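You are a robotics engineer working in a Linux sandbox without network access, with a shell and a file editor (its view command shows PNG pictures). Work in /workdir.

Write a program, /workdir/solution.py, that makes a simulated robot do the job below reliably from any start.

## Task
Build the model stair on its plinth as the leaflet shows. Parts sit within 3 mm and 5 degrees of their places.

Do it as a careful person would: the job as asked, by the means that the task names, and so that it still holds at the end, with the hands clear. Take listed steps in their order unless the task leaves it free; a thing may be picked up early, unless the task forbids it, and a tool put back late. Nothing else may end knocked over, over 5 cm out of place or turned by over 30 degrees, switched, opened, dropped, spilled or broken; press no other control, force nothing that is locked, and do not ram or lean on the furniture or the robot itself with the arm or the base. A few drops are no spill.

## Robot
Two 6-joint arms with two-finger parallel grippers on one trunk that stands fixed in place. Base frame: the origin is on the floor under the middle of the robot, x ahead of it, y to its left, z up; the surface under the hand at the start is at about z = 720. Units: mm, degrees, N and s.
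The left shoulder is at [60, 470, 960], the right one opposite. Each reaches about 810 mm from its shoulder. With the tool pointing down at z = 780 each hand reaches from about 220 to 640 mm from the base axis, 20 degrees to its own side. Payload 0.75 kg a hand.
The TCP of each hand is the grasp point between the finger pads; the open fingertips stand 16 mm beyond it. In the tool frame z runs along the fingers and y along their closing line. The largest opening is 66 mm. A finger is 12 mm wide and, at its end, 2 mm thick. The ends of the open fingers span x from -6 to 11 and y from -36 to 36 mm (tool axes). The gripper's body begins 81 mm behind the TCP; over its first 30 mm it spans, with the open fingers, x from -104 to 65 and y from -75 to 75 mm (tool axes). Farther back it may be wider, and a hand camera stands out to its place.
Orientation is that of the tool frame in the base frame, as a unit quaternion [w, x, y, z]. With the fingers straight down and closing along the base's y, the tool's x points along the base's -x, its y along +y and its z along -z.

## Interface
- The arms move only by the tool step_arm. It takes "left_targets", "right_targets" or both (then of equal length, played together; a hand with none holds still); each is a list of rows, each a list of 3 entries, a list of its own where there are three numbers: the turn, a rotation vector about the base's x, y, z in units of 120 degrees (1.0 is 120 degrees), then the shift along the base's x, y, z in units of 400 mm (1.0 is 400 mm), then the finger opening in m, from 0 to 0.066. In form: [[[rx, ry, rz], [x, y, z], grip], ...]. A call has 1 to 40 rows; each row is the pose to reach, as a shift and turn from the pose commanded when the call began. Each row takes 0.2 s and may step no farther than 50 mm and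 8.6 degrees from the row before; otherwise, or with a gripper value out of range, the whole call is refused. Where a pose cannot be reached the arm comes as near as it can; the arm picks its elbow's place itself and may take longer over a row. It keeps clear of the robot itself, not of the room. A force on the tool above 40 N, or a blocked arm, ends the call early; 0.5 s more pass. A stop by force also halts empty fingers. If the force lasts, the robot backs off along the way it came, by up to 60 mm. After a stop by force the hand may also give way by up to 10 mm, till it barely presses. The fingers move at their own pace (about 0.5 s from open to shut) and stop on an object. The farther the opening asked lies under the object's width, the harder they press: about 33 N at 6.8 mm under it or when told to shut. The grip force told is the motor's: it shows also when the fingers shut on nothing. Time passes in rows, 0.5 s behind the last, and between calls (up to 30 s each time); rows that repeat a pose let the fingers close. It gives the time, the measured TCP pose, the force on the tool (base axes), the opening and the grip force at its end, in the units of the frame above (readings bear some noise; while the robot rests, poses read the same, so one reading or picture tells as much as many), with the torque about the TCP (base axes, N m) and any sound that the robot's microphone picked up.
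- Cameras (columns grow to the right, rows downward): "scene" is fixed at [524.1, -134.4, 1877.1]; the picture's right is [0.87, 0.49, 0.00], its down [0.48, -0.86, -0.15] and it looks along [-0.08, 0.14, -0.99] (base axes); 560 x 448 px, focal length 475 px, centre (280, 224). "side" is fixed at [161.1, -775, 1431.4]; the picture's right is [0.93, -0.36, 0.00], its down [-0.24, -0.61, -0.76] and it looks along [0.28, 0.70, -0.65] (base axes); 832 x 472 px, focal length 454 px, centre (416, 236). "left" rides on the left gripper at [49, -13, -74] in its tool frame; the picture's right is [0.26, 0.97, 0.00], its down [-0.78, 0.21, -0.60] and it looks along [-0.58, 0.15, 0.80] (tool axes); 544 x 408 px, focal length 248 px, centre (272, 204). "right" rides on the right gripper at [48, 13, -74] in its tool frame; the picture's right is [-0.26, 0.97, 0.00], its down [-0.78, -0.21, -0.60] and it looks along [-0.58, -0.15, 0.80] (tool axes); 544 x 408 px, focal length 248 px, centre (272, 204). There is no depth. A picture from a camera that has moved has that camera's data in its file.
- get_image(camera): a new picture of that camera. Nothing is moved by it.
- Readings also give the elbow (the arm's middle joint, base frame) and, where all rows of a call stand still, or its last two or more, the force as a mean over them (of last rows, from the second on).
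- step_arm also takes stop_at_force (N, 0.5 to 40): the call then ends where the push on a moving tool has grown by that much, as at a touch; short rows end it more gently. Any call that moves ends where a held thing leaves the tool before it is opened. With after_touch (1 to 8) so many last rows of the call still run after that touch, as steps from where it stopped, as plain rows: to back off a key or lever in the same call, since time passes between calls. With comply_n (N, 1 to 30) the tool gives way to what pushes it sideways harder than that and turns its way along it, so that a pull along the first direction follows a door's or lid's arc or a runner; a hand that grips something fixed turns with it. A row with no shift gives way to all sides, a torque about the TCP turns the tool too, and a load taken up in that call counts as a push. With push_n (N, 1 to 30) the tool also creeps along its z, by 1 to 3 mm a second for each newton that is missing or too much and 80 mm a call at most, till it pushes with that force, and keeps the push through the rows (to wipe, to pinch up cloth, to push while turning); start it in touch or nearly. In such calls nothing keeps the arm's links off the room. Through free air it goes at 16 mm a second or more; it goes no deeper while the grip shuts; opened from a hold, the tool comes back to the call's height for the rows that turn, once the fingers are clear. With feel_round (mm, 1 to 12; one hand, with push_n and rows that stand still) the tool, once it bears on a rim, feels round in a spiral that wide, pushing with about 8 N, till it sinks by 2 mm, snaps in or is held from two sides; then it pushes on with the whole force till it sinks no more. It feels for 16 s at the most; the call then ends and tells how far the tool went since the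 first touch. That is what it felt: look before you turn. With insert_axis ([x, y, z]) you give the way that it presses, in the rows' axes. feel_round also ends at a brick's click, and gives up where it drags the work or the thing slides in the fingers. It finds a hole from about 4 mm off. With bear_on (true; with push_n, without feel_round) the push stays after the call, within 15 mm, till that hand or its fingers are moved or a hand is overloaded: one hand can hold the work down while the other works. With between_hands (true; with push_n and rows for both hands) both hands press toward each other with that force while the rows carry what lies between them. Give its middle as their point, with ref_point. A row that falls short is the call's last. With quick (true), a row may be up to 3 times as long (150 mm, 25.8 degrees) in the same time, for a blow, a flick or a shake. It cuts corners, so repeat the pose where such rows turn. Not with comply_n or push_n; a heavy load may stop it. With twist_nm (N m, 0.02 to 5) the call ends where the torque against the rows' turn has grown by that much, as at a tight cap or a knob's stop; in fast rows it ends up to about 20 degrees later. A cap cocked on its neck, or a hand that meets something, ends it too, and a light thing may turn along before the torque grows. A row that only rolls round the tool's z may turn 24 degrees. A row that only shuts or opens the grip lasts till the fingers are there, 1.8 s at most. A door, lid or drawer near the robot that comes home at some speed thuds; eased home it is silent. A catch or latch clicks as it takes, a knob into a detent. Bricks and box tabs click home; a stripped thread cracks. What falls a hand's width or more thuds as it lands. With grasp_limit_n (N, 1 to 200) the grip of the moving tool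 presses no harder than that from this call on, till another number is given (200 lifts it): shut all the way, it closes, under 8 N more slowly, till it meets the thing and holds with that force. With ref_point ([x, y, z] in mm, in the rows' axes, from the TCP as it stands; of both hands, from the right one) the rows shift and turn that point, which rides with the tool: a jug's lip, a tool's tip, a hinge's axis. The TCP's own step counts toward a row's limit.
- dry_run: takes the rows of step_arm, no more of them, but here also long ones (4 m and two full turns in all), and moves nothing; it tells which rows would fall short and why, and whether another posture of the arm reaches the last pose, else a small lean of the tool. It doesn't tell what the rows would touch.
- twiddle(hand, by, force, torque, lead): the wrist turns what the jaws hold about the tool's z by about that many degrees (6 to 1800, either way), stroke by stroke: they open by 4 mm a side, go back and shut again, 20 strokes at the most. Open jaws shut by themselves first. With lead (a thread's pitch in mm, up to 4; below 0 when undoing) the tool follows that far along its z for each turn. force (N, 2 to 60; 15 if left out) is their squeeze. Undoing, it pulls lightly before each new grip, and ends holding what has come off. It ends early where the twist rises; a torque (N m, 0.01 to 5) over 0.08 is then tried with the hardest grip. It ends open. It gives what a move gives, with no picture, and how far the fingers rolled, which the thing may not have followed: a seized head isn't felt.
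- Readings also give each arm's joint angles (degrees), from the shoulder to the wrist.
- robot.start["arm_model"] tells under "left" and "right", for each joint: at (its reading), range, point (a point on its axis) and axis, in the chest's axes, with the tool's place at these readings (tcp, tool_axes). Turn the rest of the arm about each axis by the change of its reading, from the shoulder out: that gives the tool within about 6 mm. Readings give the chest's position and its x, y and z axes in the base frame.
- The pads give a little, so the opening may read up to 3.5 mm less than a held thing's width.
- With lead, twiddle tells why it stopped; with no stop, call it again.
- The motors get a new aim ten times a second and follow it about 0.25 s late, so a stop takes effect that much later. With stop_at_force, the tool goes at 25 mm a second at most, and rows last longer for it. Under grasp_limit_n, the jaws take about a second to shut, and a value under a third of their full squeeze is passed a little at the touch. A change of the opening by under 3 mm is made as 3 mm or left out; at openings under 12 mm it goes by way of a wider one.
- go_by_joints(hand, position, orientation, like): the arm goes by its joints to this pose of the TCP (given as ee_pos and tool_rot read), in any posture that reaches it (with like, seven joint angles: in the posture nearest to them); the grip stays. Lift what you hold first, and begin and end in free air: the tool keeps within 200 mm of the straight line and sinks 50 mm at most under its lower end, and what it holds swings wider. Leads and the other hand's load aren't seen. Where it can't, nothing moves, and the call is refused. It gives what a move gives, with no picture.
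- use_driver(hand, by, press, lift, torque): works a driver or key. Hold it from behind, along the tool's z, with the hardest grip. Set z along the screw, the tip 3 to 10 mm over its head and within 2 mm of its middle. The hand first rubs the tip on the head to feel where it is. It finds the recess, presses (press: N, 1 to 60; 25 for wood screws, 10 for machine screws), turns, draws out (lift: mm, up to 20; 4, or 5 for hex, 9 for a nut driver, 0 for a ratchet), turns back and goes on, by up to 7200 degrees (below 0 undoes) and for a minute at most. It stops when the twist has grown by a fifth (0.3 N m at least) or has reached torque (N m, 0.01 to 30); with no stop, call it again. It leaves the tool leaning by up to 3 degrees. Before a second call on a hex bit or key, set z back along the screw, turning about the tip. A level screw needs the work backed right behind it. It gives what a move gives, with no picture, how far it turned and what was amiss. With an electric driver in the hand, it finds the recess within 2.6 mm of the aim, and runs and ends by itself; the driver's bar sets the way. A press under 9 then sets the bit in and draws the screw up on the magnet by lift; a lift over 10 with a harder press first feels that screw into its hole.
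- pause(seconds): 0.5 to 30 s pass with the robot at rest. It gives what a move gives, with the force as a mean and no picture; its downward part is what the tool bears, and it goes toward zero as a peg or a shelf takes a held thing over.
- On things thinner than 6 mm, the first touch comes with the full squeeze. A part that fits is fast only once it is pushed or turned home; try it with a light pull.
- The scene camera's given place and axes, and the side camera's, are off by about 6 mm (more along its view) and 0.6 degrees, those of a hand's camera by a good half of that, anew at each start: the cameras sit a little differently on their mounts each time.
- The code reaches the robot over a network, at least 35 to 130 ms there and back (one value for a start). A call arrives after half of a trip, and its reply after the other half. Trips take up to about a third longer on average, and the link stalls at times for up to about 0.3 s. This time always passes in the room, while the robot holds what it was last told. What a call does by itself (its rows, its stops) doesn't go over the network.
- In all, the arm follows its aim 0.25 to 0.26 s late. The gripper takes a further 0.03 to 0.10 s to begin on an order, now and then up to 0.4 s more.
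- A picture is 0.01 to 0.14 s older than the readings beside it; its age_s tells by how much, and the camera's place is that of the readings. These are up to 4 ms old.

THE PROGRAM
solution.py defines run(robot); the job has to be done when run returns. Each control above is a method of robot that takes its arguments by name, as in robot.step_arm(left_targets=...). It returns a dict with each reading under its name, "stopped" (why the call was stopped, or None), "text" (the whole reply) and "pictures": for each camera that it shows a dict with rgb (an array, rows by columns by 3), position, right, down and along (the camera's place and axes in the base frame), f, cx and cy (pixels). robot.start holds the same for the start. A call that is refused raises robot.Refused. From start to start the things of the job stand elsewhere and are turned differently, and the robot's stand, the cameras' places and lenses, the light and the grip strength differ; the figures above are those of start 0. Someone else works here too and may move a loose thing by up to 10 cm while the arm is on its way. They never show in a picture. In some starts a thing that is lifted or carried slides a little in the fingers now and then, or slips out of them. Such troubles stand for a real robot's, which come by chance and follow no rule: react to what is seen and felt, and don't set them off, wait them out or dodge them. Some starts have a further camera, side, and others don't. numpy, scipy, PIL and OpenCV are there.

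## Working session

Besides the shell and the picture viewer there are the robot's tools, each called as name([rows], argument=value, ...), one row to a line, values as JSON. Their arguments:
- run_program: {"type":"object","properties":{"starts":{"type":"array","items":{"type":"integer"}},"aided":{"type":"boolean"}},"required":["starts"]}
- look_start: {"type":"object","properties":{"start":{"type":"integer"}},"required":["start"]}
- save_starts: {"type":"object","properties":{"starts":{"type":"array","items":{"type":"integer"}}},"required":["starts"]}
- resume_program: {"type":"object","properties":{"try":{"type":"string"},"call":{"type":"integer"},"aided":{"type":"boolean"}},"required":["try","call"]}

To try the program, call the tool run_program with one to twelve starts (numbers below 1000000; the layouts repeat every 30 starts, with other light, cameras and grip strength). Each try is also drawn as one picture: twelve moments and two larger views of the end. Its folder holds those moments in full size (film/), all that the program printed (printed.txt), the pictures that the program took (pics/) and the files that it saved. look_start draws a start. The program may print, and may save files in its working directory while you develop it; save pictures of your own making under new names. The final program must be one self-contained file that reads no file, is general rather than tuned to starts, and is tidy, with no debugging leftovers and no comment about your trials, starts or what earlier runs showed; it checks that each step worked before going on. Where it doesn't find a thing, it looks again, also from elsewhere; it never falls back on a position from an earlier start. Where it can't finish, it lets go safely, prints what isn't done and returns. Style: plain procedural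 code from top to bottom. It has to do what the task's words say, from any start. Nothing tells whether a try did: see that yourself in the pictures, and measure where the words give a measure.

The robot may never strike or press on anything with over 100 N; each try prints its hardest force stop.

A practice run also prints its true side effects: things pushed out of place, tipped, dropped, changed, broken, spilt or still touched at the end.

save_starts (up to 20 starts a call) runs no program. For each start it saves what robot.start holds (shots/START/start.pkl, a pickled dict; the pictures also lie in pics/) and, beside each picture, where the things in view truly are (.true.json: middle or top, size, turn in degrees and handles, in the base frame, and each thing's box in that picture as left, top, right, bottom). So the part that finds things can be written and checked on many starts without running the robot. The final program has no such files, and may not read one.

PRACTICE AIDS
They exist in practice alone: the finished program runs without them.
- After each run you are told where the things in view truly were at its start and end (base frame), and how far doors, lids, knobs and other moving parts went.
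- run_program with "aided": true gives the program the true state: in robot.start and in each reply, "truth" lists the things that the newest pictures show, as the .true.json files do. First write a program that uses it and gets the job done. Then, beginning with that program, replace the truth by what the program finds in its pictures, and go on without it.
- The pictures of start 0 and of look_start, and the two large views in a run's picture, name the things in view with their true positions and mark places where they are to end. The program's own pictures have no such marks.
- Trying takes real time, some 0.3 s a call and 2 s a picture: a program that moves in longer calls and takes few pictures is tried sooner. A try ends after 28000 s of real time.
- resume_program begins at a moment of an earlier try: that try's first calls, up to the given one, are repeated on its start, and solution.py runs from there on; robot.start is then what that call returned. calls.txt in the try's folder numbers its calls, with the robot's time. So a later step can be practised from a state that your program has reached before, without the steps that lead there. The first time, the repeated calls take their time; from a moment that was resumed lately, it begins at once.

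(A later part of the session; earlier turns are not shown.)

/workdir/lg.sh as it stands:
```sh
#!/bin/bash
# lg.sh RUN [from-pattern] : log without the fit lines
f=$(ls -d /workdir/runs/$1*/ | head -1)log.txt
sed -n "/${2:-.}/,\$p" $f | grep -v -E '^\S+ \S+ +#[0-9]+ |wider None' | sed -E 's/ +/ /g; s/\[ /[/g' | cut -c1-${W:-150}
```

```bash
cd /workdir && cat r.sh f.sh && wc -l src/*.py
```

```text
#!/bin/bash
# r.sh RUN from to : recovery log
sed -n "/STATE $2/,/STATE ${3:-xx}/p" /workdir/runs/$1*/log.txt | grep -E "${P:-INJECT|LOST|inspect|afar|PLAN|PUT|GIVEN|SET DOWN|AMISS|RESEAT|STOP|closed 0|in hand}" | sed 's/array//g; s/  */ /g; s/^\[\([0-9]*\) [0-9|]*\]/\1/; s/\. / /g; s/\.\]/]/g; s/\.,/,/g; s/\[ /[/g; s/ F \[.*//' | sed -E "${T:-s/TRUE.*//}" | cut -c1-${W:-150}
#!/bin/bash
# f.sh RUN from to
W=${W:-150} /workdir/lg.sh $1 "STATE $2" | grep -v -E "${X:-travel|seen|closed|sweep|wider|in hand}" | sed "/STATE ${3:-xx}/q" | sed 's/^\[\([0-9]*\) [0-9|]*\]/\1/; s/ F \[.*//'
   226 src/a_geom.py
   224 src/b_arm.py
   184 src/c_kit.py
   207 src/d_see.py
   317 src/e_plan.py
   371 src/f_look.py
   454 src/g_job.py
  1983 total
```

```bash
cd /workdir && cat src/g_job.py
```

```text
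# ---------------------------------------------------------------- handling the parts

IN_HAND = (1, 0.3, 1, 0.8, 1.5, 0.8)


def travel(world, arm, *goals):
    """Takes an arm to the first of these sets of joint angles that it can get to, round whatever is in the way."""
    for berth, goal in [(1, goal) for goal in goals[:3]] + [(berth, goal) for goal in goals[:1] for berth in (0.4, 0.15, 0)]:
        path = route(world, arm, goal, berth)
        log('travel', arm['name'], goal.round(0), berth, None if path is None else len(path))  #D
        if path is not None:
            arm['sag'], arm['play'] = 0.5 * arm['sag'], 0.8 * arm['play']
            arrived = drive(world, arm, path, 0.2 + 0.6 * berth)
            learn(arm, goal if arrived else arm['q'])
            return arrived
    return False


def park(world, arm):
    return np.abs(arm['q'] - PARK).max() < 8 or travel(world, arm, PARK)


def steer(world, arm, T, within):
    """Brings the tool to T, again and again until the fingertips are within that many mm of their place."""
    for _ in range(3):
        if size(carry(tool(arm), PINCH) - carry(T, PINCH)) < within:
            break
        if not glide(world, arm, T):
            return False
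    return True


def back_away(world, arm):
    return glide(world, arm, tool(arm) @ frame(-BACK_OFF[-1] * EZ), pace=0.25)


def let_go(world, part, T):
    """Opens the hand that holds the part, which is then taken to be at T, and draws it back."""
    arm = world['arms'][part['holder']]
    part.update(T=T, holder=None, last=T[:3, 3])
    arm['held'] = None
    set_fingers(world, arm, opening_for(part['width'], 7))
    back_away(world, arm)
    set_fingers(world, arm, opening_for(part['width'], 20))


def calibrate(world, arm):
    """Looks at the plinth and the racks from several sides until the arm's errors are known."""
    side, good = 1 if arm['name'] == 'left' else -1, 0
    for spot in ((-60, 200, 10), (0, 0, 30), (-60, 200, 10), (0, 280, 20), (0, 60, 20), (-100, 300, 10), (0, 100, 20)):
        points = np.multiply(spot, (1, side, 1)) + np.array(corners_of(-70, 70, -90, 90, 20, 20))
        far, last = ((230, 300), [tool(arm)[:3, 3]]) if good else ((330, 380), [])
        if good < 4 and travel(world, arm, *viewpoints(world, arm, points, far, crosswise=last)):
            good += (look(world, [arm]) or 0) > FAIR
    log('calibrated', arm['name'], good, arm['errors'])  #D
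    return park(world, arm) and good > 1


def face(world, points, far, part=None, crosswise=()):
    """Brings an empty hand's camera to where it sees points well from about that far; gives the arm, or None."""
    for arm in sorted(world['arms'].values(), key=lambda arm: size(arm['base'][:3, 3] - points.mean(0))):
        park(world, other_arm(world, arm))
        if travel(world, arm, *viewpoints(world, arm, points, (far, far + 90), part, crosswise)):
            set_fingers(world, arm, WIDEST)
            return arm


def close_up(world, part, crosswise):
    points = carry(part['T'], np.vstack([part['kind']['skin'][::4]] + [part['kind']['feet']] * 6))
    return face(world, points, 130 + size(np.ptp(points, axis=0)) / 3, part, crosswise)


def steady_view(world, arm):
    """A hand's view, with the camera's frame corrected by the standing things in it."""
    view = hand_view(world, arm)
    locate(world, [view])
    return dict(view, T=tool(arm) @ arm['mount'])


def inspect(world, part, T):
    """Looks closely for the part near the pose T; from several sides if it has moved or fallen, or may lie another way."""
    kind, found, views, loose = part['kind'], [(0, T)], [], 0.5 if len(part['rests']) == 1 else 2
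    for again in range(4):
        part['T'] = found[0][1]
        middle, length = carry(part['T'], kind['middle']), part['T'][:3, kind['extent'].argmax()]
        arm = close_up(world, part, [view['T'][:3, 3] for view in views] + [middle + 999 * length])
        if not arm:
            break
        views = views[-1:] + [traced(world, steady_view(world, arm), part, (middle, size(kind['extent']) / 2 + 25))]
        found = candidates(world, views, part, [T for _, T in found[:4]])
        keep_view(world, views, part, found)  #D
        best, part['T'] = found[0]
        rival = any(score > 0.8 * best and unlike(kind, other, part['T']) for score, other in found)
        moved = size(carry(part['T'], kind['middle']) - middle) > 20
        if best > 0.4 and (again > 1 or not rival) if again else best > 0.25 and not (loose > 1 or rival or moved):
            doubt_part(world, 1.5, 1.5, loose, loose, loose, 2)
            locate(world, views[-1:], part)
            return True
        if best < 0.1 + 0.07 * again:
            break
    part['T'] = None
    return False


def follow_up(world, view, part, near):
    """Looks closely at the two spots where a view from afar makes the part likeliest."""
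    found = candidates(world, [traced(world, view, part, near)], part, count=3)
    keep_view(world, [view], part, found)  #D
    if not found:
        return False
    scores, poses = map(np.array, zip(*found))
    best = distinct_best(scores, carry(poses, [part['kind']['middle']]), 40, 2)
    return any(inspect(world, part, poses[k]) for k in best if scores[k] > 0.1)


def find(world, part):
    """Finds a loose part: where it was, else by the scene camera, else by looking all over the bench with the hands."""
    if part['T'] is not None and inspect(world, part, part['T']):
        return True
    for arm in world['arms'].values():
        park(world, arm)
    log('scene', part['name'])  #D
    if follow_up(world, scene_view(world), part, None):
        return True
    part['rests'] = part['kind']['rests']
    spots = sorted(grid((110, 110), (420, 210), 0, 0, 0, 0)[:, :3] - 50 * EX, key=lambda spot: size(spot - part['last']))
    for spot in [part['last'] * (1, 1, 0.3)] + spots[:9]:
        log('sweep', part['name'], spot)  #D
        arm = face(world, spot + np.array(corners_of(-80, 80, -80, 80, 10, 10)), 260)
        if arm and follow_up(world, steady_view(world, arm), part, (spot, 200)):
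            return True
    return False


def pinch(world, part, arm, grasp, width, reach):
    """Brings open fingers round the part, looking on the way, and shuts them; tells whether they hold it."""
    if not part['holder']:
        park(world, other_arm(world, arm))
    planned, others = pose_of(world, part), things(world, part)
    slack = next((s for s in (10, 7) if room(carry(planned @ reach, finger_points(width + s))[None], 0, others) > 0.7), 5)
    set_fingers(world, arm, opening_for(width, slack))
    if not travel(world, arm, joints_for(arm, planned @ reach @ frame(-BACK_OFF[-1] * EZ))) or part['T'] is None:
        return False
    doubt_part(world, *(IN_HAND if part['holder'] else (0.5, 0.5, 0.3, 0.5, 0.5, 0.6)))
    for back, within in ((22, 1.5), (12, 1.5), (0, 1.2)):
        match = look(world, [arm], part, GOOD if back > 12 else FAIR) if back else None
        unseen = match is not None and match < (0.15 if part['racked'] else 0.3)
        part['racked'] &= not unseen
        if unseen or not steer(world, arm, pose_of(world, part) @ reach @ frame(-back * EZ), within) or part['T'] is None:
            back_away(world, arm)
            return False
    log('  seen', part['name'], gap(pose_of(world, part), planned))  #D
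    pose = pose_of(world, part)
    set_fingers(world, arm, 0)
    log('  closed', arm['width'], 'for', width, 'tool moved', gap(tool(arm), pose @ reach))  #D
    part['racked'] = False
    if not max(0.8, width - 4.5) < arm['width'] < width + 2:
        set_fingers(world, arm, opening_for(width, slack))
        back_away(world, arm)
        return False
    slide = gap(inverse(tool(arm)) @ pose, inverse(grasp), PINCH)
    part.update(T=motion(slide * (1, 0, 1, 0, 1, 0), PINCH) @ inverse(grasp), holder=arm['name'], width=width)
    arm['held'] = part
    return True


def take(world, part, hold):
    """Picks the part up or takes it from the other hand."""
    arm, grasp, width, reach, pose = hold
    giver, given = world['arms'].get(part['holder']), part.get('width')
    if giver:
        if not (park(world, arm) and part['holder'] and travel(world, giver, joints_for(giver, pose @ inverse(part['T'])))):
            return False
        doubt_part(world, *IN_HAND)
        look(world, [giver], part, FAIR)
    rise = 0 if giver else way_out(world, part)[0][2, 3] - part['T'][2, 3]
    if not pinch(world, part, arm, grasp, width, reach):
        return False
    if giver:
        giver['held'] = None
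        set_fingers(world, giver, opening_for(given, 12))
        back_away(world, giver)
    else:
        glide(world, arm, frame(rise * EZ) @ tool(arm), 0.15)
    if part['holder']:
        doubt_part(world, *IN_HAND)
        match = look(world, [arm], part)
        log('  in hand', match, gap(part['T'], inverse(grasp), PINCH), arm['width'])  #D
    return part['holder'] is not None


def set_down(world, part):
    """Lays the held part on a free spot of the bench."""
    arm, pose = world['arms'][part['holder']], resting_place(world, part)
    log('SET DOWN', part['name'], None if pose is None else (pose[:3, 3], turn_of(pose)))  #D
    if pose is None:
        return False
    goal = pose @ inverse(part['T'])
    park(world, other_arm(world, arm))
    there = part['holder'] and travel(world, arm, joints_for(arm, frame(40 * EZ) @ goal))
    if not (there and follow(world, arm, [frame(-2 * EZ) @ goal], 0.1)):
        return False
    let_go(world, part, pose)
    part['rests'] = part['kind']['rests']
    return True


def short_of(world, part, eyes, goal, enough):
    """Looks how far each of the held part's feet is from where it is at goal."""
    world['doubt'] += BEARING[part['holder']]
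    match = locate(world, [hand_view(world, eye) for eye in eyes], part, enough) or 0
    log('  lower', *DEV.pop('step', (0, 0)), match, 'h', carry(pose_of(world, part) - part['place'], part['kind']['feet'])[:, 2].max(), 'off', gap(pose_of(world, part), part['place']), 'F', DEV['trace'][-len(eyes) - 1][3][part['holder'] + '_ft_force'])  #D
    return carry(pose_of(world, part) - goal, part['kind']['feet'])


def line_up(world, part, eyes, above, goal, enough, attempt):
    """Moves the held part to goal again and again, at times afresh from above, until it is seen to hang just there."""
    aside = np.zeros(3)
    for step in range(8):
        poses = [above] * (step % 3 == 2) + [frame(aside) @ goal]
        if not follow(world, eyes[0], poses @ inverse(part['T']), 0.06):
            return False
        offsets = short_of(world, part, eyes, goal, enough)
        if size(offsets[:, :2]).max() < 0.75 + 0.1 * attempt and offsets[:, 2].max() < 2.5:
            return True
        aside = np.clip(aside - 0.3 * offsets.mean(0), -1, 1)
    return False


def lower_in(world, part, eyes, above, goal, enough, attempt):
    """Lowers the held part from above to goal a step at a time. It gives up on a rim; further in it stirs the part about.

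    A snug part is first brought back against the stair, which deflects a hand sideways. Later attempts aim a little aside."""
    arm, snug, stuck = eyes[0], part['kind']['snug'], 0
    aside = CHANCE.normal(size=3) * (1, 1 - snug, 0) * min(0.3 * attempt, 1.2)
    aside += snug * np.array([1 if arm['name'] == 'right' else -1, -0.9, 0])
    drop, mouth = goal[2, 3] - part['place'][2, 3], above[2, 3] - goal[2, 3] - 7
    _, out, height = carry(pose_of(world, part) - goal, part['kind']['feet']).max(0)
    for _ in range(16):
        tucking = snug and out > 1.6 and height > 6.5
        if stuck > (0 if tucking or height > mouth + 0.5 else 3):
            break
        level = height + 0.5 if tucking else max(height - (8 if height < mouth else 7), -2)
        star = carry(spin(EZ, CHANCE.uniform(0, 360) + 144 * np.arange(6)), (0.4 + 0.7 * stuck) * EX)
        spots = aside + level * EZ + np.vstack([star[:6 * (stuck > 1 and not snug)], np.zeros(3)])
        if not follow(world, arm, frame(spots) @ goal @ inverse(part['T']), 0.06):
            return False
        DEV['step'] = stuck, level  #D
        before, (_, out, height) = height, short_of(world, part, eyes, goal, enough).max(0)
        if height < 2.5 + max(stuck * (1 - 0.3 * snug) - drop, 0):
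            return True
        stuck = 0 if height < before - 3 or (tucking and out < 1.6) else stuck + 1 + snug * stuck
    return False


def seated(world, part, eyes):
    """Looks whether a part that was let go sits in its place; where that isn't clear, again from other sides."""
    kind = part['kind']
    corner_play = 2.5 if kind['snug'] or kind['dropped'] else 6
    for enough in (0.5, 0.45, 0.35):
        part['T'] = part['place']
        doubt_part(world, 0.6, 0.6, 1, 0.7, 0.7, 0.7)
        match = (look(world, eyes, part) if eyes else None) or 0
        off = gap(part['T'], part['place'], carry(part['place'], kind['middle']))
        farthest = size(carry(part['T'] - part['place'], kind['form']['corners'])).max()
        log('PUT', part['name'], match, off)  #D
        if match > enough and size(off[:3]) < 2.2 and size(off[3:]) < 3.5 and farthest < corner_play:
            part['T'] = part['place']
            return True
        part['racked'] = bool(match > 0.5)
        if enough > 0.35:
            eyes = [arm for arm in [close_up(world, part, [tool(eye)[:3, 3] for eye in eyes[-1:]])] if arm]
    if not part['racked']:
        part.update(T=None, rests=kind['rests'], last=part['place'][:3, 3])
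    return False


def work_home(world, part, above, goal, margin, attempts):
    """Takes the held part from that margin over the pose above down to goal, watched by the other hand, and lets go there."""
    arm = world['arms'][part['holder']]
    watcher, posts = other_arm(world, arm), watch_post(world, part, above, goal)
    set_fingers(world, watcher, WIDEST)
    eyes = [arm, watcher] if travel(world, watcher, *posts) else [arm]
    if not part['holder']:
        return False
    doubt_part(world, *IN_HAND)
    for attempt in attempts:
        for pose in (frame(margin * EZ) @ above, above):
            match = look(world, eyes, part) or 0
            log('  at', match, gap(pose_of(world, part), part['place']))  #D
            if match < 0.3 or not glide(world, arm, pose @ inverse(part['T']), 0.1):
                return False
        bring_down = line_up if part['kind']['dropped'] else lower_in
        if bring_down(world, part, eyes, above, goal, min(match - 0.1, GOOD), attempt):
            let_go(world, part, part['place'])
            return seated(world, part, eyes)
        if not (part['holder'] and follow(world, arm, [frame(1.4 * margin * EZ) @ above @ inverse(part['T'])], 0.1)):
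            break
    return False


def put(world, part, leniency, tries):
    """Brings the held part to its place and sets it in; tells whether it sits there."""
    arm, kind = world['arms'][part['holder']], part['kind']
    widths = np.full(len(kind['turns']), part['width'])
    costs, ways = place_costs(world, arm, part, kind['turns'] @ inverse(part['T']), widths, leniency + 2)
    part['T'] = part['T'] @ inverse(kind['turns'][costs.argmin()])
    first, above, goal = [part['place'] @ pose for pose in kind['ways'][ways[costs.argmin()]][1]]
    park(world, other_arm(world, arm))
    if not (part['holder'] and travel(world, arm, joints_for(arm, first @ inverse(part['T'])))):
        return False
    done = work_home(world, part, above, goal, 7, range(tries, tries + 6))
    if part['holder']:
        glide(world, arm, first @ inverse(part['T']))
    return done


def reseat(world, part):
    """Pinches a part that is a little out of its place and works it home without taking it out."""
    kind, arms, goal = part['kind'], list(world['arms'].values()), part['place'] @ part['kind']['ways'][0][1][2]
    above = frame(np.clip(carry(part['T'] - goal, kind['feet'])[:, 2].max() + 2, 3, 12) * EZ) @ goal
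    costs = [stance_costs(world, arm, part, kind['grasps'], kind['widths'], [above, goal, part['T']], 7, 1.5) for arm in arms]
    costs = costs + kind['costs'] + CHANCE.uniform(0, 0.5, len(kind['costs']))
    side, best = np.unravel_index(costs.argmin(), costs.shape)
    log('RESEAT', part['name'], costs.min(), arms[side]['name'], desc(kind['grasps'][best]))  #D
    grasp = kind['grasps'][best]
    if costs.min() == np.inf or not pinch(world, part, arms[side], grasp, kind['widths'][best], grasp):
        return False
    done = work_home(world, part, above, goal, 1, range(4))
    if part['holder']:
        let_go(world, part, pose_of(world, part))
        return seated(world, part, [])
    return done


def empty_hands(world):
    for arm in world['arms'].values():
        any(set_down(world, arm['held']) for _ in range(3) if arm['held'])
    return not any(arm['held'] for arm in world['arms'].values())


def mend(world, latest):
    """Looks whether the parts set before the latest are still in their places, and sees to those that aren't."""
    views = [steady_view(world, arm) for arm in world['arms'].values()]
    earlier = [part for part in world['parts'] if part['done'] and part is not latest]
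    for part in [part for part in earlier if any(amiss(world, view, part) for view in views)]:
        log('AMISS', part['name'])  #D
        if empty_hands(world):
            part['done'] = False
            part['done'] = seated(world, part, []) or any(reseat(world, part) for _ in range(3) if part['T'] is not None)


def choose_among_twins(world, part):
    """Of the loose parts that are just like this one, gives it the one that is easiest to bring."""
    twins = [p for p in world['parts'] if p['kind'] is part['kind'] and not (p['done'] or p['racked'] or p['T'] is None)]
    if len(twins) > 1:
        best = min(twins, key=lambda twin: plan(dict(world, parts=[p for p in world['parts'] if p is not twin]),
                                                dict(twin, place=part['place']))[1])
        for key in ('T', 'last', 'rests'):
            part[key], best[key] = best[key], part[key]


def next_part(world):
    return next((part for part in world['parts'] if not part['done']), None)


def build_in(world, part):
    """Works at getting the next part into its place until another one is next; tells whether it came to that."""
    choose_among_twins(world, part)
    setbacks = 0
    while setbacks < 9 and part is next_part(world):
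        if not (part['holder'] or part['racked'] or find(world, part)):
            setbacks += 4
            continue
        for leniency in (0, 1.5, 3):
            holds, cost = plan(world, part, leniency, min(setbacks, 3))
            if holds:
                break
        log('PLAN', part['name'], setbacks, leniency, cost, holds and ' -> '.join(h[0]['name'] + ' ' + desc(h[1], h[3]) for h in holds))  #D
        if not holds or (part['holder'] and int(setbacks) in (3, 6)):
            part['racked'] = False
            setbacks += 1 if part['holder'] and set_down(world, part) else 3
        elif part['holder'] and len(holds) == 1:
            part['done'] = put(world, part, leniency, int(setbacks))
            setbacks += 1
            mend(world, part)
        else:
            setbacks += 0.125 if take(world, part, holds[bool(part['holder'])]) else 1
    return part is not next_part(world)


def clear_early(world, part):
    """Moves a loose part to a handier spot if the stair would be in the way of picking it up when its turn comes."""
    turn_comes = [p['name'] for p in world['parts']].index(part['name'])
    later = dict(world, parts=[dict(p, T=p['place']) for p in world['parts'][:turn_comes]] + world['parts'][turn_comes:])
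    for leniency in (0, 0, 1.5, 3):
        if part['T'] is not None and easiest_pick(later, part, 0)[1] < max(6, easiest_pick(world, part, 1.5)[1] + 3):
            return
        if find(world, part):
            hold, cost = easiest_pick(world, part, leniency)
            log('EARLY', part['name'], leniency, cost, easiest_pick(later, part, 0)[1], hold[0]['name'], desc(hold[1], hold[3]))  #D
            if cost < easiest_pick(later, part, 0)[1] - 3 and take(world, part, hold):
                any(set_down(world, part) for _ in range(3) if part['holder'])


def survey(world):
    """Parks the arms, finds the bench and the loose parts, and calibrates both arms."""
    for arm in world['arms'].values():
        fit_mount(world['robot'].start, arm)
        set_aim(world, arm, world['robot'].start)
        drive(world, arm, [PARK], 0.8)
    if not any(fit_bench(world) for _ in range(3)):
        return False
    view = scene_view(world)
    fit_leaflet(world, view)
    for part in 2 * world['parts']:
        if part['T'] is None:
            found = candidates(world, [traced(world, view, part)], part, count=3)
            part['T'] = found[0][1] if found and found[0][0] > 0.22 else None
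            log('survey', part['name'], np.array([f[0] for f in found]), found and (found[0][1][:3, 3], turn_of(found[0][1])))  #D
    return all([calibrate(world, arm) for arm in world['arms'].values()])


def new_world(robot):
    errors = np.zeros(54)
    arms = {name: new_arm(robot.start, name, errors, slice(24 * k, 24 * k + 24)) for k, name in enumerate(SHOULDERS)}
    return dict(robot=robot, errors=errors, doubt=block_diag(ARM_DOUBT, ARM_DOUBT, np.eye(6)), parts=parts_list(),
                arms=arms, fixed=[(form, np.eye(4)) for form in [PLINTH] + RACKS])


def build(world):
    """Builds the parts in, in the leaflet's order, going back to any that comes out of its place meanwhile."""
    for part in world['parts'][-3:]:
        clear_early(world, part)
    for _ in range(len(world['parts']) + 6):
        if not (next_part(world) and empty_hands(world) and build_in(world, next_part(world))):
            break


def finish(world):
    empty_hands(world)
    for arm in world['arms'].values():
        park(world, arm)


def run(robot):
    world = new_world(robot)
    for stage in (build, finish) if survey(world) else ():
        try:
            stage(world)
        except robot.Refused as refusal:
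            print(f'The robot refused a move: {refusal}')
    missing = [part['name'] for part in world['parts'] if not part['done']]
    print('Not done: ' + ', '.join(missing) if missing else 'The stair is built.')
```

```bash
cd /workdir && grep -E "EARLY|survey|STATE (upper|plain)" runs/041_start70/log.txt | cut -c1-220 | head -20; sed -n '/STATE upper cap/,$p' runs/041_start70/log.txt | cut -c1-200 | head -60
```

```text
[6 12|11] survey tread 1 [0.63 0.63 0.63 0.39 0.39] (array([-176.95,  383.95,   11.66]), array([ 0.02,  0.02, -0.14]))
[6 12|12] survey tread 2 [0.63 0.62 0.58 0.4  0.4 ] (array([-171.97,  145.99,   11.78]), array([ 0.02,  0.01, -0.06]))
[6 12|14] survey tread 3 [0.59 0.59 0.59 0.39 0.38] (array([-160.59,  309.77,   11.74]), array([ 0.02,  0.  , -4.58]))
[6 12|15] survey tread 4 [0.58 0.58 0.4  0.39 0.38] (array([-170.16,  230.93,   11.8 ]), array([-0.01,  0.01,  2.57]))
[6 12|21] survey handrail [0.35 0.29 0.22 0.21 0.13] (array([ -56.84, -309.62,   11.6 ]), array([ -3.64,   2.66, 177.1 ]))
[6 12|22] survey lower cap [0.47 0.45 0.45 0.22 0.15] (array([120.28, -64.31,   0.08]), array([  0.  ,   0.02, 120.55]))
[6 12|24] survey upper cap [0.41 0.41 0.41 0.19 0.18] (array([-163.08, -255.39,    0.09]), array([   0.  ,    0.01, -178.82]))
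[27 102|64] EARLY lower cap 0 inf inf left at [-8.  0.  5.] dir [0. 0. 1.] cl [0. 1. 0.]
[30 116|77] EARLY lower cap 0 inf inf left at [-8.  0.  5.] dir [0. 0. 1.] cl [0. 1. 0.]
[32 122|83] EARLY lower cap 1.5 inf inf left at [-8.  0.  5.] dir [0. 0. 1.] cl [0. 1. 0.]
[35 138|94] EARLY lower cap 3 inf inf left at [-8.  0.  5.] dir [0. 0. 1.] cl [0. 1. 0.]
[35 138|96] STATE plain string call 35
[960 1838|1155] STATE upper cap call 960
[960 1838|1155] STATE upper cap call 960
[960 1838|1155] travel left [  0. -45. 130.   0.  80.   0.] 1 1
[961 1849|1158] travel right [  0. -45. 130.   0.  80.   0.] 1 2
[962 1856|1160] scene upper cap
[963 1856|1161] afar V11 upper cap [0.04 0.04 0.03 0.02 0.02] [-22. -16. -98.] [  45. -187.   25.] TRUE None
[963 1856|1161] sweep upper cap [-160.    0.    0.]
[963 1856|1161] travel right [ 16.  29. 114.  78.  60.  12.] 1 1
[966 1863|1164]    #634 right None n 757 q 0.71 x [ 0.33  0.37 -0.16  0.07  0.07  0.03] sd [0.14 0.14 0.16 0.06 0.08 0.05]
[966 1863|1164] afar V12 upper cap [0] [0. 0. 0.] [  42. -105.  309.] TRUE None
[966 1863|1164] sweep upper cap [-160.    0.    0.]
[966 1863|1165] travel right [ 15.  29. 116.  81.  62.  12.] 1 1
[968 1865|1166]    #635 right None n 722 q 0.7 x [-0.03 -0.03  0.18 -0.02  0.05  0.01] sd [0.13 0.15 0.14 0.06 0.08 0.05]
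[968 1865|1166] afar V13 upper cap [0] [0. 0. 0.] [  42. -105.  309.] TRUE None
[968 1865|1166] sweep upper cap [-50.   0.   0.]
[968 1865|1167] travel right [ 26.  27. 122. 124.  40.  -2.] 1 1
[970 1869|1168]    #636 right None n 740 q 0.73 x [ 0.02 -0.11  0.04  0.07  0.01  0.07] sd [0.12 0.12 0.13 0.06 0.07 0.05]
[970 1869|1169] afar V14 upper cap [0] [0. 0. 0.] [  42. -105.  309.] TRUE None
[970 1869|1169] sweep upper cap [-160. -210.    0.]
[970 1869|1169] travel right [-18.  14. 134.  69.  62.  73.] 1 2
[972 1873|1171]    #637 right None n 290 q 0.78 x [-0.37 -0.02  0.04 -0.03 -0.01  0.03] sd [0.19 0.25 0.36 0.07 0.12 0.05]
[972 1873|1171] afar V15 upper cap [0] [0. 0. 0.] [  42. -105.  309.] TRUE None
[972 1873|1171] sweep upper cap [-160.  210.    0.]
[972 1873|1171] travel right [  0. -45. 130.   0.  80.   0.] 1 1
[973 1881|1173] travel left [ -0.  21. 136. -95.  56. -35.] 1 1
[975 1887|1176]    #638 left None n 314 q 0.79 x [ 0.28 -0.01  0.29 -0.03 -0.05  0.04] sd [0.12 0.19 0.23 0.09 0.11 0.06]
[975 1887|1177] afar V16 upper cap [0.09 0.07 0.06 0.06 0.06 0.05] [  0.  -0. -65.] [ 22. 242.  29.] TRUE None
[975 1887|1177] sweep upper cap [60.  0.  0.]
[975 1887|1177] travel left [  0. -45. 130.   0.  80.   0.] 1 1
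[976 1895|1178] travel right [10. 50. 56. 55. 74. 49.] 1 1
[978 1899|1180]    #639 right None n 533 q 0.71 x [-0.25  0.37 -0.26 -0.08 -0.1   0.01] sd [0.1  0.12 0.2  0.07 0.08 0.07]
[978 1899|1182] afar V17 upper cap [0.59 0.58 0.58 0.57 0.57 0.21] [ -0.  -0. 118.] [120. -64.  17.] TRUE None
[978 1899|1183] travel right [  14.   58.   50.   43.   54. -156.] 1 2
[980 1910|1186]    wider None 0.68 0.68 [-0.05 -0.2   0.11  0.22 -0.01 -0.06]
[980 1910|1186]    #640 right None n 645 q 0.68 x [-0.11 -0.11 -0.03  0.13 -0.04 -0.02] sd [0.13 0.15 0.16 0.07 0.07 0.06]
[980 1910|1191] inspect V18 upper cap [0.69 0.69 0.68 0.68 0.67 0.67] [ -0.  -0. 119.] [120. -63.  17.] TRUE None
[980 1910|1192] travel right [  10.   62.   47.   50.   61. -121.] 1 1
[982 1917|1194]    #641 right None n 699 q 0.7 x [-0.14  0.35 -0.03  0.03 -0.06 -0.01] sd [0.1  0.17 0.15 0.09 0.06 0.06]
[982 1917|1208] inspect V19 upper cap [0.66 0.66 0.66 0.66 0.66 0.66] [ -0.  -0. 118.] [120. -63.  16.] TRUE None
[982 1917|1208]    #642 right upper cap n 107 q 0.79 x [ 0.22  0.27 -0.19 -0.16 -0.42  0.05] sd [0.35 1.24 0.73 1.61 1.23 1.44]
[982 1917|1211] PLAN upper cap 0 3 inf None
[982 1917|1211] travel right [   9.   57.   64.   67.   51. -147.] 1 1
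[984 1932|1215]    wider None 0.69 0.68 [-0.53  0.01  0.29  0.12 -0.15 -0.09]
[984 1932|1215]    #643 right None n 653 q 0.69 x [-0.5   0.09  0.17  0.05 -0.1  -0.04] sd [0.11 0.14 0.12 0.1  0.06 0.07]
[984 1932|1220] inspect V20 upper cap [0.53 0.31 0.3  0.29 0.29 0.29] [ -1.  -0. 118.] [121. -62.  16.] TRUE None
[984 1932|1221] travel right [ 7. 62. 61. 78. 61. 16.] 1 2
[986 1944|1224]    wider None 0.68 0.69 [-0.06  0.08  0.52  0.09  0.03  0.14]
[986 1944|1224]    #644 right None n 186 q 0.68 x [0.02 0.19 0.23 0.01 0.   0.06] sd [0.18 0.23 0.41 0.13 0.13 0.09]
[986 1944|1239] inspect V21 upper cap [0.63 0.62 0.62 0.62 0.62 0.62] [ -0.  -0. 118.] [121. -63.  17.] TRUE None
[986 1944|1239]    #645 right upper cap n 106 q 0.82 x [ 0.24  0.12 -0.2   0.57 -0.12  0.43] sd [0.59 1.02 0.98 1.54 1.35 1.39]
[986 1944|1240] PLAN upper cap 3 3 inf None
[986 1944|1241] travel right [  7.  62.  58.  72.  61. -14.] 1 1
[988 1959|1245]    wider None 0.7 0.7 [-0.21 -0.02  0.14  0.06 -0.01 -0.05]
[988 1959|1245]    #646 right None n 167 q 0.7 x [-0.17  0.01  0.13  0.01  0.   -0.01] sd [0.17 0.12 0.14 0.12 0.1  0.12]
[988 1959|1249] inspect V22 upper cap [0.58 0.57 0.57 0.56 0.56 0.54] [  0.  -1. 119.] [121. -63.  16.] TRUE None
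[988 1959|1250] travel right [  15.   52.   60.   42.   46. -151.] 1 2
[990 1971|1257]    wider None 0.67 0.67 [-0.03 -0.05  0.27  0.14 -0.09 -0.04]
[990 1971|1257]    #647 right None n 711 q 0.66 x [-0.05 -0.01  0.2   0.1  -0.07 -0.02] sd [0.11 0.14 0.16 0.07 0.07 0.07]
[990 1971|1264] inspect V23 upper cap [0.68 0.68 0.68 0.67 0.67 0.67] [ -0.  -1. 119.] [120. -63.  16.] TRUE None
[990 1971|1264]    #648 right upper cap n 110 q 0.79 x [-0.    0.05 -0.01  0.21 -0.21 -0.1 ] sd [0.33 1.11 1.05 1.55 1.25 1.37]
[990 1971|1266] PLAN upper cap 6 3 inf None
```

```bash
cd /workdir && cat src/e_plan.py
```

```text
# ---------------------------------------------------------------- planning

PARK = np.array([0, -45, 130, 0, 80, 0.0])
STAND = shape(blocks([(-400, 187, -650, 650, 700, 835)] + [(-20, 140, y - 80, y + 80, 835, 900) for y in (-470, 470)],
                     BLACK), step=200)
BACK_OFF = (12, 28, 50)


def pose_of(world, part):
    return part['T'] if part['holder'] is None else tool(world['arms'][part['holder']]) @ part['T']


def other_arm(world, arm):
    return world['arms']['left' if arm['name'] == 'right' else 'right']


def things(world, but=None):
    """The bodies in the room other than the arms, what they hold, and the part but."""
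    loose = [part for part in world['parts'] if part is not but and part['holder'] is None and part['T'] is not None]
    return world['fixed'] + world['furniture'] + [(part['kind']['form'], part['T']) for part in loose]


def laden_bodies(world, arm):
    return arm_bodies(arm) + ([(arm['held']['kind']['form'], pose_of(world, arm['held']))] if arm['held'] else [])


def room_at(arm, q, opening, bodies, load=None, enough=30.0):
    """How far the arm keeps from bodies at each of the joint angles q; load is points in the tool frame."""
    T, (upper, fore) = tool_at(arm, q), limbs_at(arm, q)
    groups = [(carry(T, finger_points(opening)), 0), (carry(T, PALM_SKINS[arm['name']]), 5), (carry(fore, FORE_SKIN), 10),
              (carry(upper, UPPER_SKIN[UPPER_SKIN[:, 2] > 120]), 10)] + ([] if load is None else [(carry(T, load), 0)])
    least = np.full(len(q), float(enough))
    for points, radius in groups:
        live = least > -5
        if live.any():
            least[live] = np.minimum(least[live], room(points[live], radius, bodies, enough))
    return least


def load_of(arm):
    return carry(arm['held']['T'], arm['held']['kind']['skin']) if arm['held'] else None


def inland(points):
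    """How far points lie within the bench's edges."""
    return np.minimum(points - BENCH_TOP['low'], BENCH_TOP['high'] - points)[..., :2].min(-1)


def route(world, arm, goal, berth):
    """Joint angles that lead to goal and keep a load over the bench, or None; berth (up to 1) keeps them off things."""
    bodies, load = things(world) + laden_bodies(world, other_arm(world, arm)), load_of(arm)
    ends = np.array([arm['q'], goal])
    spots, tight = tool_at(arm, ends), room_at(arm, ends, arm['width'], bodies, load)
    nodes = [ends] + [joints_for(arm, frame(up * EZ) @ spots @ frame(-back * EZ))
                      for up, back in ((35, 0), (0, 45), (80, 0), (50, 50), (150, 0), (150, 30), (0, 120), (230, 60))]
    mixed = ends[0] + CHANCE.uniform(-0.1, 1.1, (150, 6)) * (ends[1] - ends[0])
    nodes = np.vstack(nodes + [mixed + CHANCE.normal((0, -22, 0, 0, 0, 0), (12, 16, 20, 20, 18, 20), (150, 6)), PARK])
    nodes = nodes[(leeway(nodes) > 0) | (np.arange(len(nodes)) < 2)]

    def clear(q):
        T = tool_at(arm, q)
        far = size(T[:, None, :3, 3] - spots[:, :3, 3])
        needed = np.minimum((tight - 1.5 + 0.22 * berth * far).min(1), 8 + 14 * berth)
        free = room_at(arm, q, arm['width'], bodies, load) > needed
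        if load is None:
            return free
        return free & (inland(carry(T, load.mean(0))) > min(inland(carry(spots, load.mean(0))).min() - 10, 80))

    lengths, checked = size((nodes[:, None] - nodes) * LEVERS) + 60, set()
    for attempt in range(300):
        before, way = dijkstra(lengths, indices=0, return_predecessors=True)[1], [1]
        while way[0] > 0:
            way.insert(0, before[way[0]])
        if way[0] < 0:
            return None
        for a, b in zip(way, way[1:]):
            if (a, b) not in checked:
                line = np.linspace(nodes[a], nodes[b], int(lengths[a, b] / 16) + 2)[1:]
                if not (clear(line[::-4]).all() and clear(line).all()):
                    lengths[a, b] = lengths[b, a] = np.inf
                    lengths[:, [a, b]] += 25
                    break
                checked.add((a, b))
        else:
            return nodes[way[1:]]
        if attempt == 0:
            lengths[2 + np.flatnonzero(~clear(nodes[2:]))] = np.inf


def opening_for(width, slack):
    return np.clip(width + slack, 14, WIDEST)


def stance_costs(world, arm, part, grasps, widths, poses, slack, leniency=0):
    """For each grasp, the cost of holding the part through poses and of coming and going with open fingers at the last.

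    With leniency the fingers may come that much nearer to things than they should."""
    bodies, held = things(world, part), poses[-1] @ grasps
    frames = [held] + [held @ frame(-back * EZ) for back in BACK_OFF[::-1]] + [pose @ grasps for pose in poses[:-1]]
    q = joints_for(arm, np.array(frames))
    free = leeway(q).min(0)
    live = np.flatnonzero((free > -leniency) & (np.abs(q - q[0]).max((0, 2)) < 45))
    least = np.full(len(grasps), 8.0)
    for k in range(len(q)):
        if len(live):
            opening = opening_for(widths[live], slack) if k <= len(BACK_OFF) else widths[live] + 2
            least[live] = np.minimum(least[live], room_at(arm, q[k, live], opening, bodies, enough=8.0))
            live = live[least[live] > 0.8 - leniency]
    upward = (held @ arm['mount'])[:, 2, 2]
    costs = np.full(len(grasps), np.inf)
    tight = 4 / np.maximum(least, 1) + 3 * np.maximum(1 - least, 0) - 0.5
    costs[live] = (tight + np.maximum(10 - free, 0) / 6 + 2 * np.maximum(upward + 0.55, 0))[live]
    return costs


def way_out(world, part):
    """Poses through which a part is lifted from where it stands, the highest first."""
    rises = np.array([70, 50, 35, 25])
    free = room(carry(frame(np.outer(rises, EZ)) @ part['T'], part['kind']['skin']), 0, things(world, part), 14)
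    top = rises[np.flatnonzero(free >= free.max() - 1)[-1]]
    return [frame(rise * EZ) @ part['T'] for rise in (top, 12, 0)]


def by_family(kind, costs):
    """For each grasp the least cost among those that the part's symmetry makes the same, and which of them has it."""
    table = costs.reshape(-1, kind['families'])
    best = table.argmin(0) * kind['families'] + np.arange(kind['families'])
    return np.tile(table.min(0), len(table)), np.tile(best, len(table))


def place_costs(world, arm, part, grasps, widths, leniency=0):
    """For each grasp the cost of setting the part into its place, and the way that is best for it."""
    table = [extra + stance_costs(world, arm, part, grasps, widths, [part['place'] @ pose for pose in poses], 7, leniency)
             for extra, poses in part['kind']['ways']]
    hidden = np.clip(1 - carry(inverse(grasps), part['kind']['feet'][0])[:, 0] / 15, 0, 1)
    propped = part['kind']['dropped'] * np.abs(grasps[:, 2, 1])
    return np.min(table, 0) + 3.5 * part['kind']['slim'] * hidden + 30 * propped, np.argmin(table, 0)


def pick_costs(world, arm, part, leniency):
    """For each grasp the cost of picking the part up with it, and how the hand comes at the part for that.

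    A narrow part that lies awkwardly is taken with the hand leaning over; the fingers tip it straight as they shut."""
    kind, poses = part['kind'], way_out(world, part)
    up, widths, table, reaches = (part['T'] @ kind['grasps'])[:, 2, :3], kind['widths'], [], []
    for lean in (0, *kind['leans']):
        if lean == 0 or (not part['racked'] and np.min(table) > 2 + abs(lean) / 4):
            reach = kind['grasps'] @ motion(np.c_[up * widths[:, None] * abs(lean) / 120, lean * np.cross(EY, up)], PINCH)
            costs = stance_costs(world, arm, part, reach, widths, poses, 10 - 1.7 * leniency, leniency)
            for side in (1, -1) if lean else ():
                tips = carry(reach, (PAD, 0, 14)) + side * reach[:, :3, 1] * (widths[:, None] / 2 - 2)
                costs[depth_in(kind['form'], tips) < -1] = np.inf
            table.append(costs + kind['costs'] + abs(lean) / 4 * (1 + (widths / 40) ** 4))
            reaches.append(reach)
    return np.min(table, 0), np.array(reaches)[np.argmin(table, 0), np.arange(len(up))]


def easiest_pick(world, part, leniency):
    """The hold with which a part is most easily picked up, and its cost."""
    arms, kind = list(world['arms'].values()), part['kind']
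    costs, reaches = map(np.array, zip(*(pick_costs(world, arm, part, leniency) for arm in arms)))
    side, best = np.unravel_index(costs.argmin(), costs.shape)
    return (arms[side], kind['grasps'][best], kind['widths'][best], reaches[side, best], None), costs.min()


def rough_apart(grasps, widths):
    """A guess at how far the two hands keep from each other, for each left grasp and each right one."""
    radii, balls = np.array([3, 7, 15] * 2 + [24, 24, 24, 28, 15, 30]), []
    for T, width in zip(grasps, widths):
        finger = np.array([(3, 3, 13), (2, 7, -4), (0, 16, -38)]) + np.multiply.outer(width, EY / 2)[:, None]
        palm = np.tile([(0, -52, -97), (0, 0, -97), (0, 52, -97), (-85, 0, -115), (55, 0, -81), (0, 0, -160)], (len(T), 1, 1))
        balls.append(carry(T, np.concatenate([finger, finger * (1, -1, 1), palm], 1)).astype(np.float32))
    return np.min([cdist(balls[0][:, i], balls[1][:, j]) - radii[i] - radii[j] for i in range(12) for j in range(12)], 0)


def hands_apart(first, second):
    """How far two hands keep from each other when one of them comes or goes; each is (arm, grasp, width)."""
    least = 14
    for (arm, grasp, width), (other, take, span) in ((first, second), (second, first)):
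        T = take @ frame(np.outer((0, 10, 20, 35, 50), -EZ))
        hand = hand_bodies(arm['name'], grasp, width)
        fingers = np.vstack([finger_points(span), finger_points(opening_for(span, 12))])
        for points, radius in ((fingers, 0), (PALM_SKINS[other['name']], 8)):
            least = min(least, room(carry(T, points), radius, hand, 14).min())
    return least


def meeting(world, giver, taker, part, grasp, take):
    """A pose of the part, low over the bench, at which one hand can pass it to the other; or None."""
    count = 6000
    spots = CHANCE.uniform((-190, -130, 60), (20, 130, 330), (count, 3)) + world['base'][1, 3] * EY
    poses = frame(spots, any_turns(count)) @ frame(-part['kind']['middle'])
    q = np.array([joints_for(arm, poses @ T @ frame(-back * EZ)) for arm, T in ((giver, grasp), (taker, take))
                  for back in (0, BACK_OFF[-1])])
    free = leeway(q).min(0) - 2 * np.maximum(np.abs(q[::2] - q[1::2]).max((0, 2)) - 25, 0)
    costs = np.maximum(20 - free, 0) / 6 + spots[:, 2] / 60 + size((q[0] - giver['q']) * LEVERS) / 600
    costs += 2 * np.maximum((poses @ take @ taker['mount'])[:, 2, 2] + 0.4, 0)
    best = [k for k in np.argsort(costs) if free[k] > 3][:60]
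    if not best:
        return None
    bodies, skin = things(world, part), carry(inverse(grasp), part['kind']['skin'])
    least = np.min([room_at(arm, q[k, best], WIDEST, bodies, skin if k == 0 else None)
                    for k, arm in enumerate((giver, giver, taker, taker))], 0)
    for k in np.array(best)[least > 25]:
        limbs = arm_bodies(dict(giver, q=q[0, k]))[3:]
        if room_at(taker, q[2:, k], WIDEST, limbs).min() > 15 and room_at(
                giver, q[:2, k], WIDEST, arm_bodies(dict(taker, q=q[2, k]))[3:]).min() > 15:
            return poses[k]


def plan(world, part, leniency=0, whim=0):
    """The cheapest chain of holds that takes a part to its place, and its cost.

    A hold is (arm, grasp, width, how the hand comes at the part, the part's pose if it is handed over); a part that is in
    a hand already begins with that. Whim is added to the costs at random, so that a new try goes about it differently."""
    kind, holds, firsts, lasts = part['kind'], [], [], []
    grasps, widths, count = kind['grasps'], kind['widths'], len(kind['grasps'])
    for arm in world['arms'].values():
        last = by_family(kind, place_costs(world, arm, part, grasps, widths, leniency)[0])[0] + kind['costs']
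        first, reaches = np.full(count, np.inf), grasps
        if not part['holder']:
            costs, reaches = pick_costs(world, arm, part, leniency)
            costs += CHANCE.uniform(0, whim, count)
            best = by_family(kind, costs)[1]
            first[best] = costs[best]
        chosen = [np.argsort(first + last)[:5], CHANCE.permutation(count)[:120]]
        for costs in (first, last):
            chosen.append(np.argsort(costs + CHANCE.uniform(0, 4, count))[:min(200, (costs < np.inf).sum())])
        chosen = np.unique(np.concatenate(chosen))
        holds.append([(arm, grasps[k], widths[k], kind['costs'][k], reaches[k]) for k in chosen])
        firsts, lasts = firsts + list(first[chosen]), lasts + list(last[chosen])
        if arm['held'] is part:
            own = kind['turns'] @ inverse(part['T'])
            holds[-1].append((arm, own[0], part['width'], 0, None))
            firsts.append(0)
            lasts.append(place_costs(world, arm, part, own, np.full(len(own), part['width']), leniency + 2)[0].min())
    apart = rough_apart(*([np.array([hold[k] for hold in side]) for side in holds] for k in (1, 2)))
    lefts, holds = len(holds[0]), holds[0] + holds[1]
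    lengths, meetings = np.full((len(holds) + 2,) * 2, np.inf), {}
    lengths[:lefts, lefts:-2] = np.where(apart > 3, 5 + 20 / np.clip(apart, 3, 25), np.inf)
    lengths = np.minimum(lengths, lengths.T)
    lengths[:-2, :-2] += CHANCE.uniform(0, whim, len(holds)) + [hold[3] for hold in holds]
    lengths[-2, :-2], lengths[:-2, -1] = np.add(firsts, 0.01), np.add(lasts, 0.01)
    for _ in range(120):
        costs, before = dijkstra(lengths, indices=len(holds), return_predecessors=True)
        if costs[-1] == np.inf:
            break
        chain = [before[-1]]
        while before[chain[0]] < len(holds):
            chain.insert(0, before[chain[0]])
        for a, b in zip(chain, chain[1:]):
            if (a, b) not in meetings:
                fits = hands_apart(holds[a][:3], holds[b][:3]) > 3
                meetings[a, b] = meeting(world, holds[a][0], holds[b][0], part, holds[a][1], holds[b][1]) if fits else None
            if meetings[a, b] is None:
                lengths[a] += 0.1
                lengths[:, b] += 0.1
                lengths[a, b] = np.inf
                break
        else:
            passes = [holds[b][:3] + (holds[b][1], meetings[a, b]) for a, b in zip(chain, chain[1:])]
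            return [holds[chain[0]][:3] + (holds[chain[0]][4], None)] + passes, costs[-1]
    return None, np.inf


def resting_place(world, part):
    """A free and handy spot on the bench where the held part can be laid down, aslant if the hand needs that; or None."""
    arm, kind, count = world['arms'][part['holder']], part['kind'], 5000
    spots, grasp = CHANCE.uniform((-215, -400, 0), (-90, 400, 0), (count, 3)), inverse(part['T'])
    rests = CHANCE.choice(kind['rests'], count) @ CHANCE.choice(kind['turns'], count)
    tilts = CHANCE.choice((0, 0, 0, 15, 30, 45, 60), (count, 1))
    stances = frame(R=turn(tilts * unit(np.cross(EZ, (rests @ grasp)[:, :3, 2])))) @ rests
    tips = carry(grasp, corners_of(-2, 9, -part['width'] / 2 - 6, part['width'] / 2 + 6, 16, 16))
    spots[:, 2] = -carry(stances, np.vstack([kind['form']['corners'], tips]))[..., 2].min(1)
    poses = frame(spots) @ spin(EZ, CHANCE.uniform(0, 360, count)) @ stances
    falls = tilts[:, 0] / 6 + carry(poses - rests, kind['middle'])[:, 2] / 4
    keep = np.flatnonzero(leeway(joints_for(arm, poses @ grasp)) > 0)[:1000]
    if len(keep):
        poses, skins = poses[keep], carry(poses[keep], kind['skin'][::3])
        on_bench = [body for body in things(world) if body[0] is not BENCH_TOP]
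        free = np.minimum(room(skins, 0, on_bench, 60), inland(skins).min(1))
        costs = stance_costs(world, arm, part, np.tile(grasp, (len(poses), 1, 1)), np.full(len(poses), part['width']),
                             [frame(40 * EZ) @ poses, poses], 8, 2)
        costs += 150 / np.maximum(free, 0.01) + np.abs(poses[:, 1, 3] - world['base'][1, 3]) / 150
        costs += falls[keep] + 2 * (poses[:, 2, 2] < 0.9)
        if costs.min() < 60:
            return poses[costs.argmin()]


def viewpoints(world, arm, points, reach, part=None, crosswise=(), more=()):
    """Joint angles from which the arm's camera has a good view of points, the best first.

    The part does not count as hiding them; the view should run across the lines from crosswise; more are further bodies."""
    count, middle = 5000, points.mean(0)
    azimuth, slant, roll, far = CHANCE.uniform((0, 12, 0, reach[0]), (360, 72, 360, reach[1]), (count, 4)).T
    bearings = spin(EZ, azimuth) @ spin(EY, 180 - slant) @ spin(EZ, roll)
    cameras = frame(middle) @ bearings @ frame(np.outer(far, -EZ)) @ spin(EX, -20)
    q, eyes = joints_for(arm, cameras @ inverse(arm['mount'])), cameras[:, :3, 3]
    costs = np.maximum(12 - leeway(q), 0) / 8 + size((q - arm['q']) * LEVERS) / 1500 + far / 100 + np.abs(slant - 45) / 60
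    for spot in crosswise:
        costs += 3 * (unit(eyes - middle) @ unit(spot - middle)) ** 2
    best = np.flatnonzero(leeway(q) > 2)
    ranked, best = best[np.argsort(costs[best] + CHANCE.uniform(0, 1.5, len(best)))], best[:0]
    other = other_arm(world, arm)
    around = things(world, part) + arm_bodies(other) + list(more)
    solid = things(world) + laden_bodies(world, other) + list(more)
    for first in range(0, len(ranked), 160):
        if len(best) < 30:
            batch = ranked[first:first + 160]
            best = np.r_[best, batch[room_at(arm, q[batch], WIDEST, solid) > 24]][:60]
    for k in best:
        seen = (points - eyes[k]) @ cameras[k, :3, :3]
        fingers = hand_bodies(arm['name'], cameras[k] @ inverse(arm['mount']), WIDEST)[:2]
        hidden = cast(around + fingers, eyes[k], points - eyes[k])
        shown = (np.abs(seen[:, :2]) < seen[:, 2:] * (1, 0.75)).all(1) & (hidden[0] > 1 - 2 / seen[:, 2])
        costs[k] += 6 * (1 - shown.mean())
    return list(q[best[np.argsort(costs[best])]])
```

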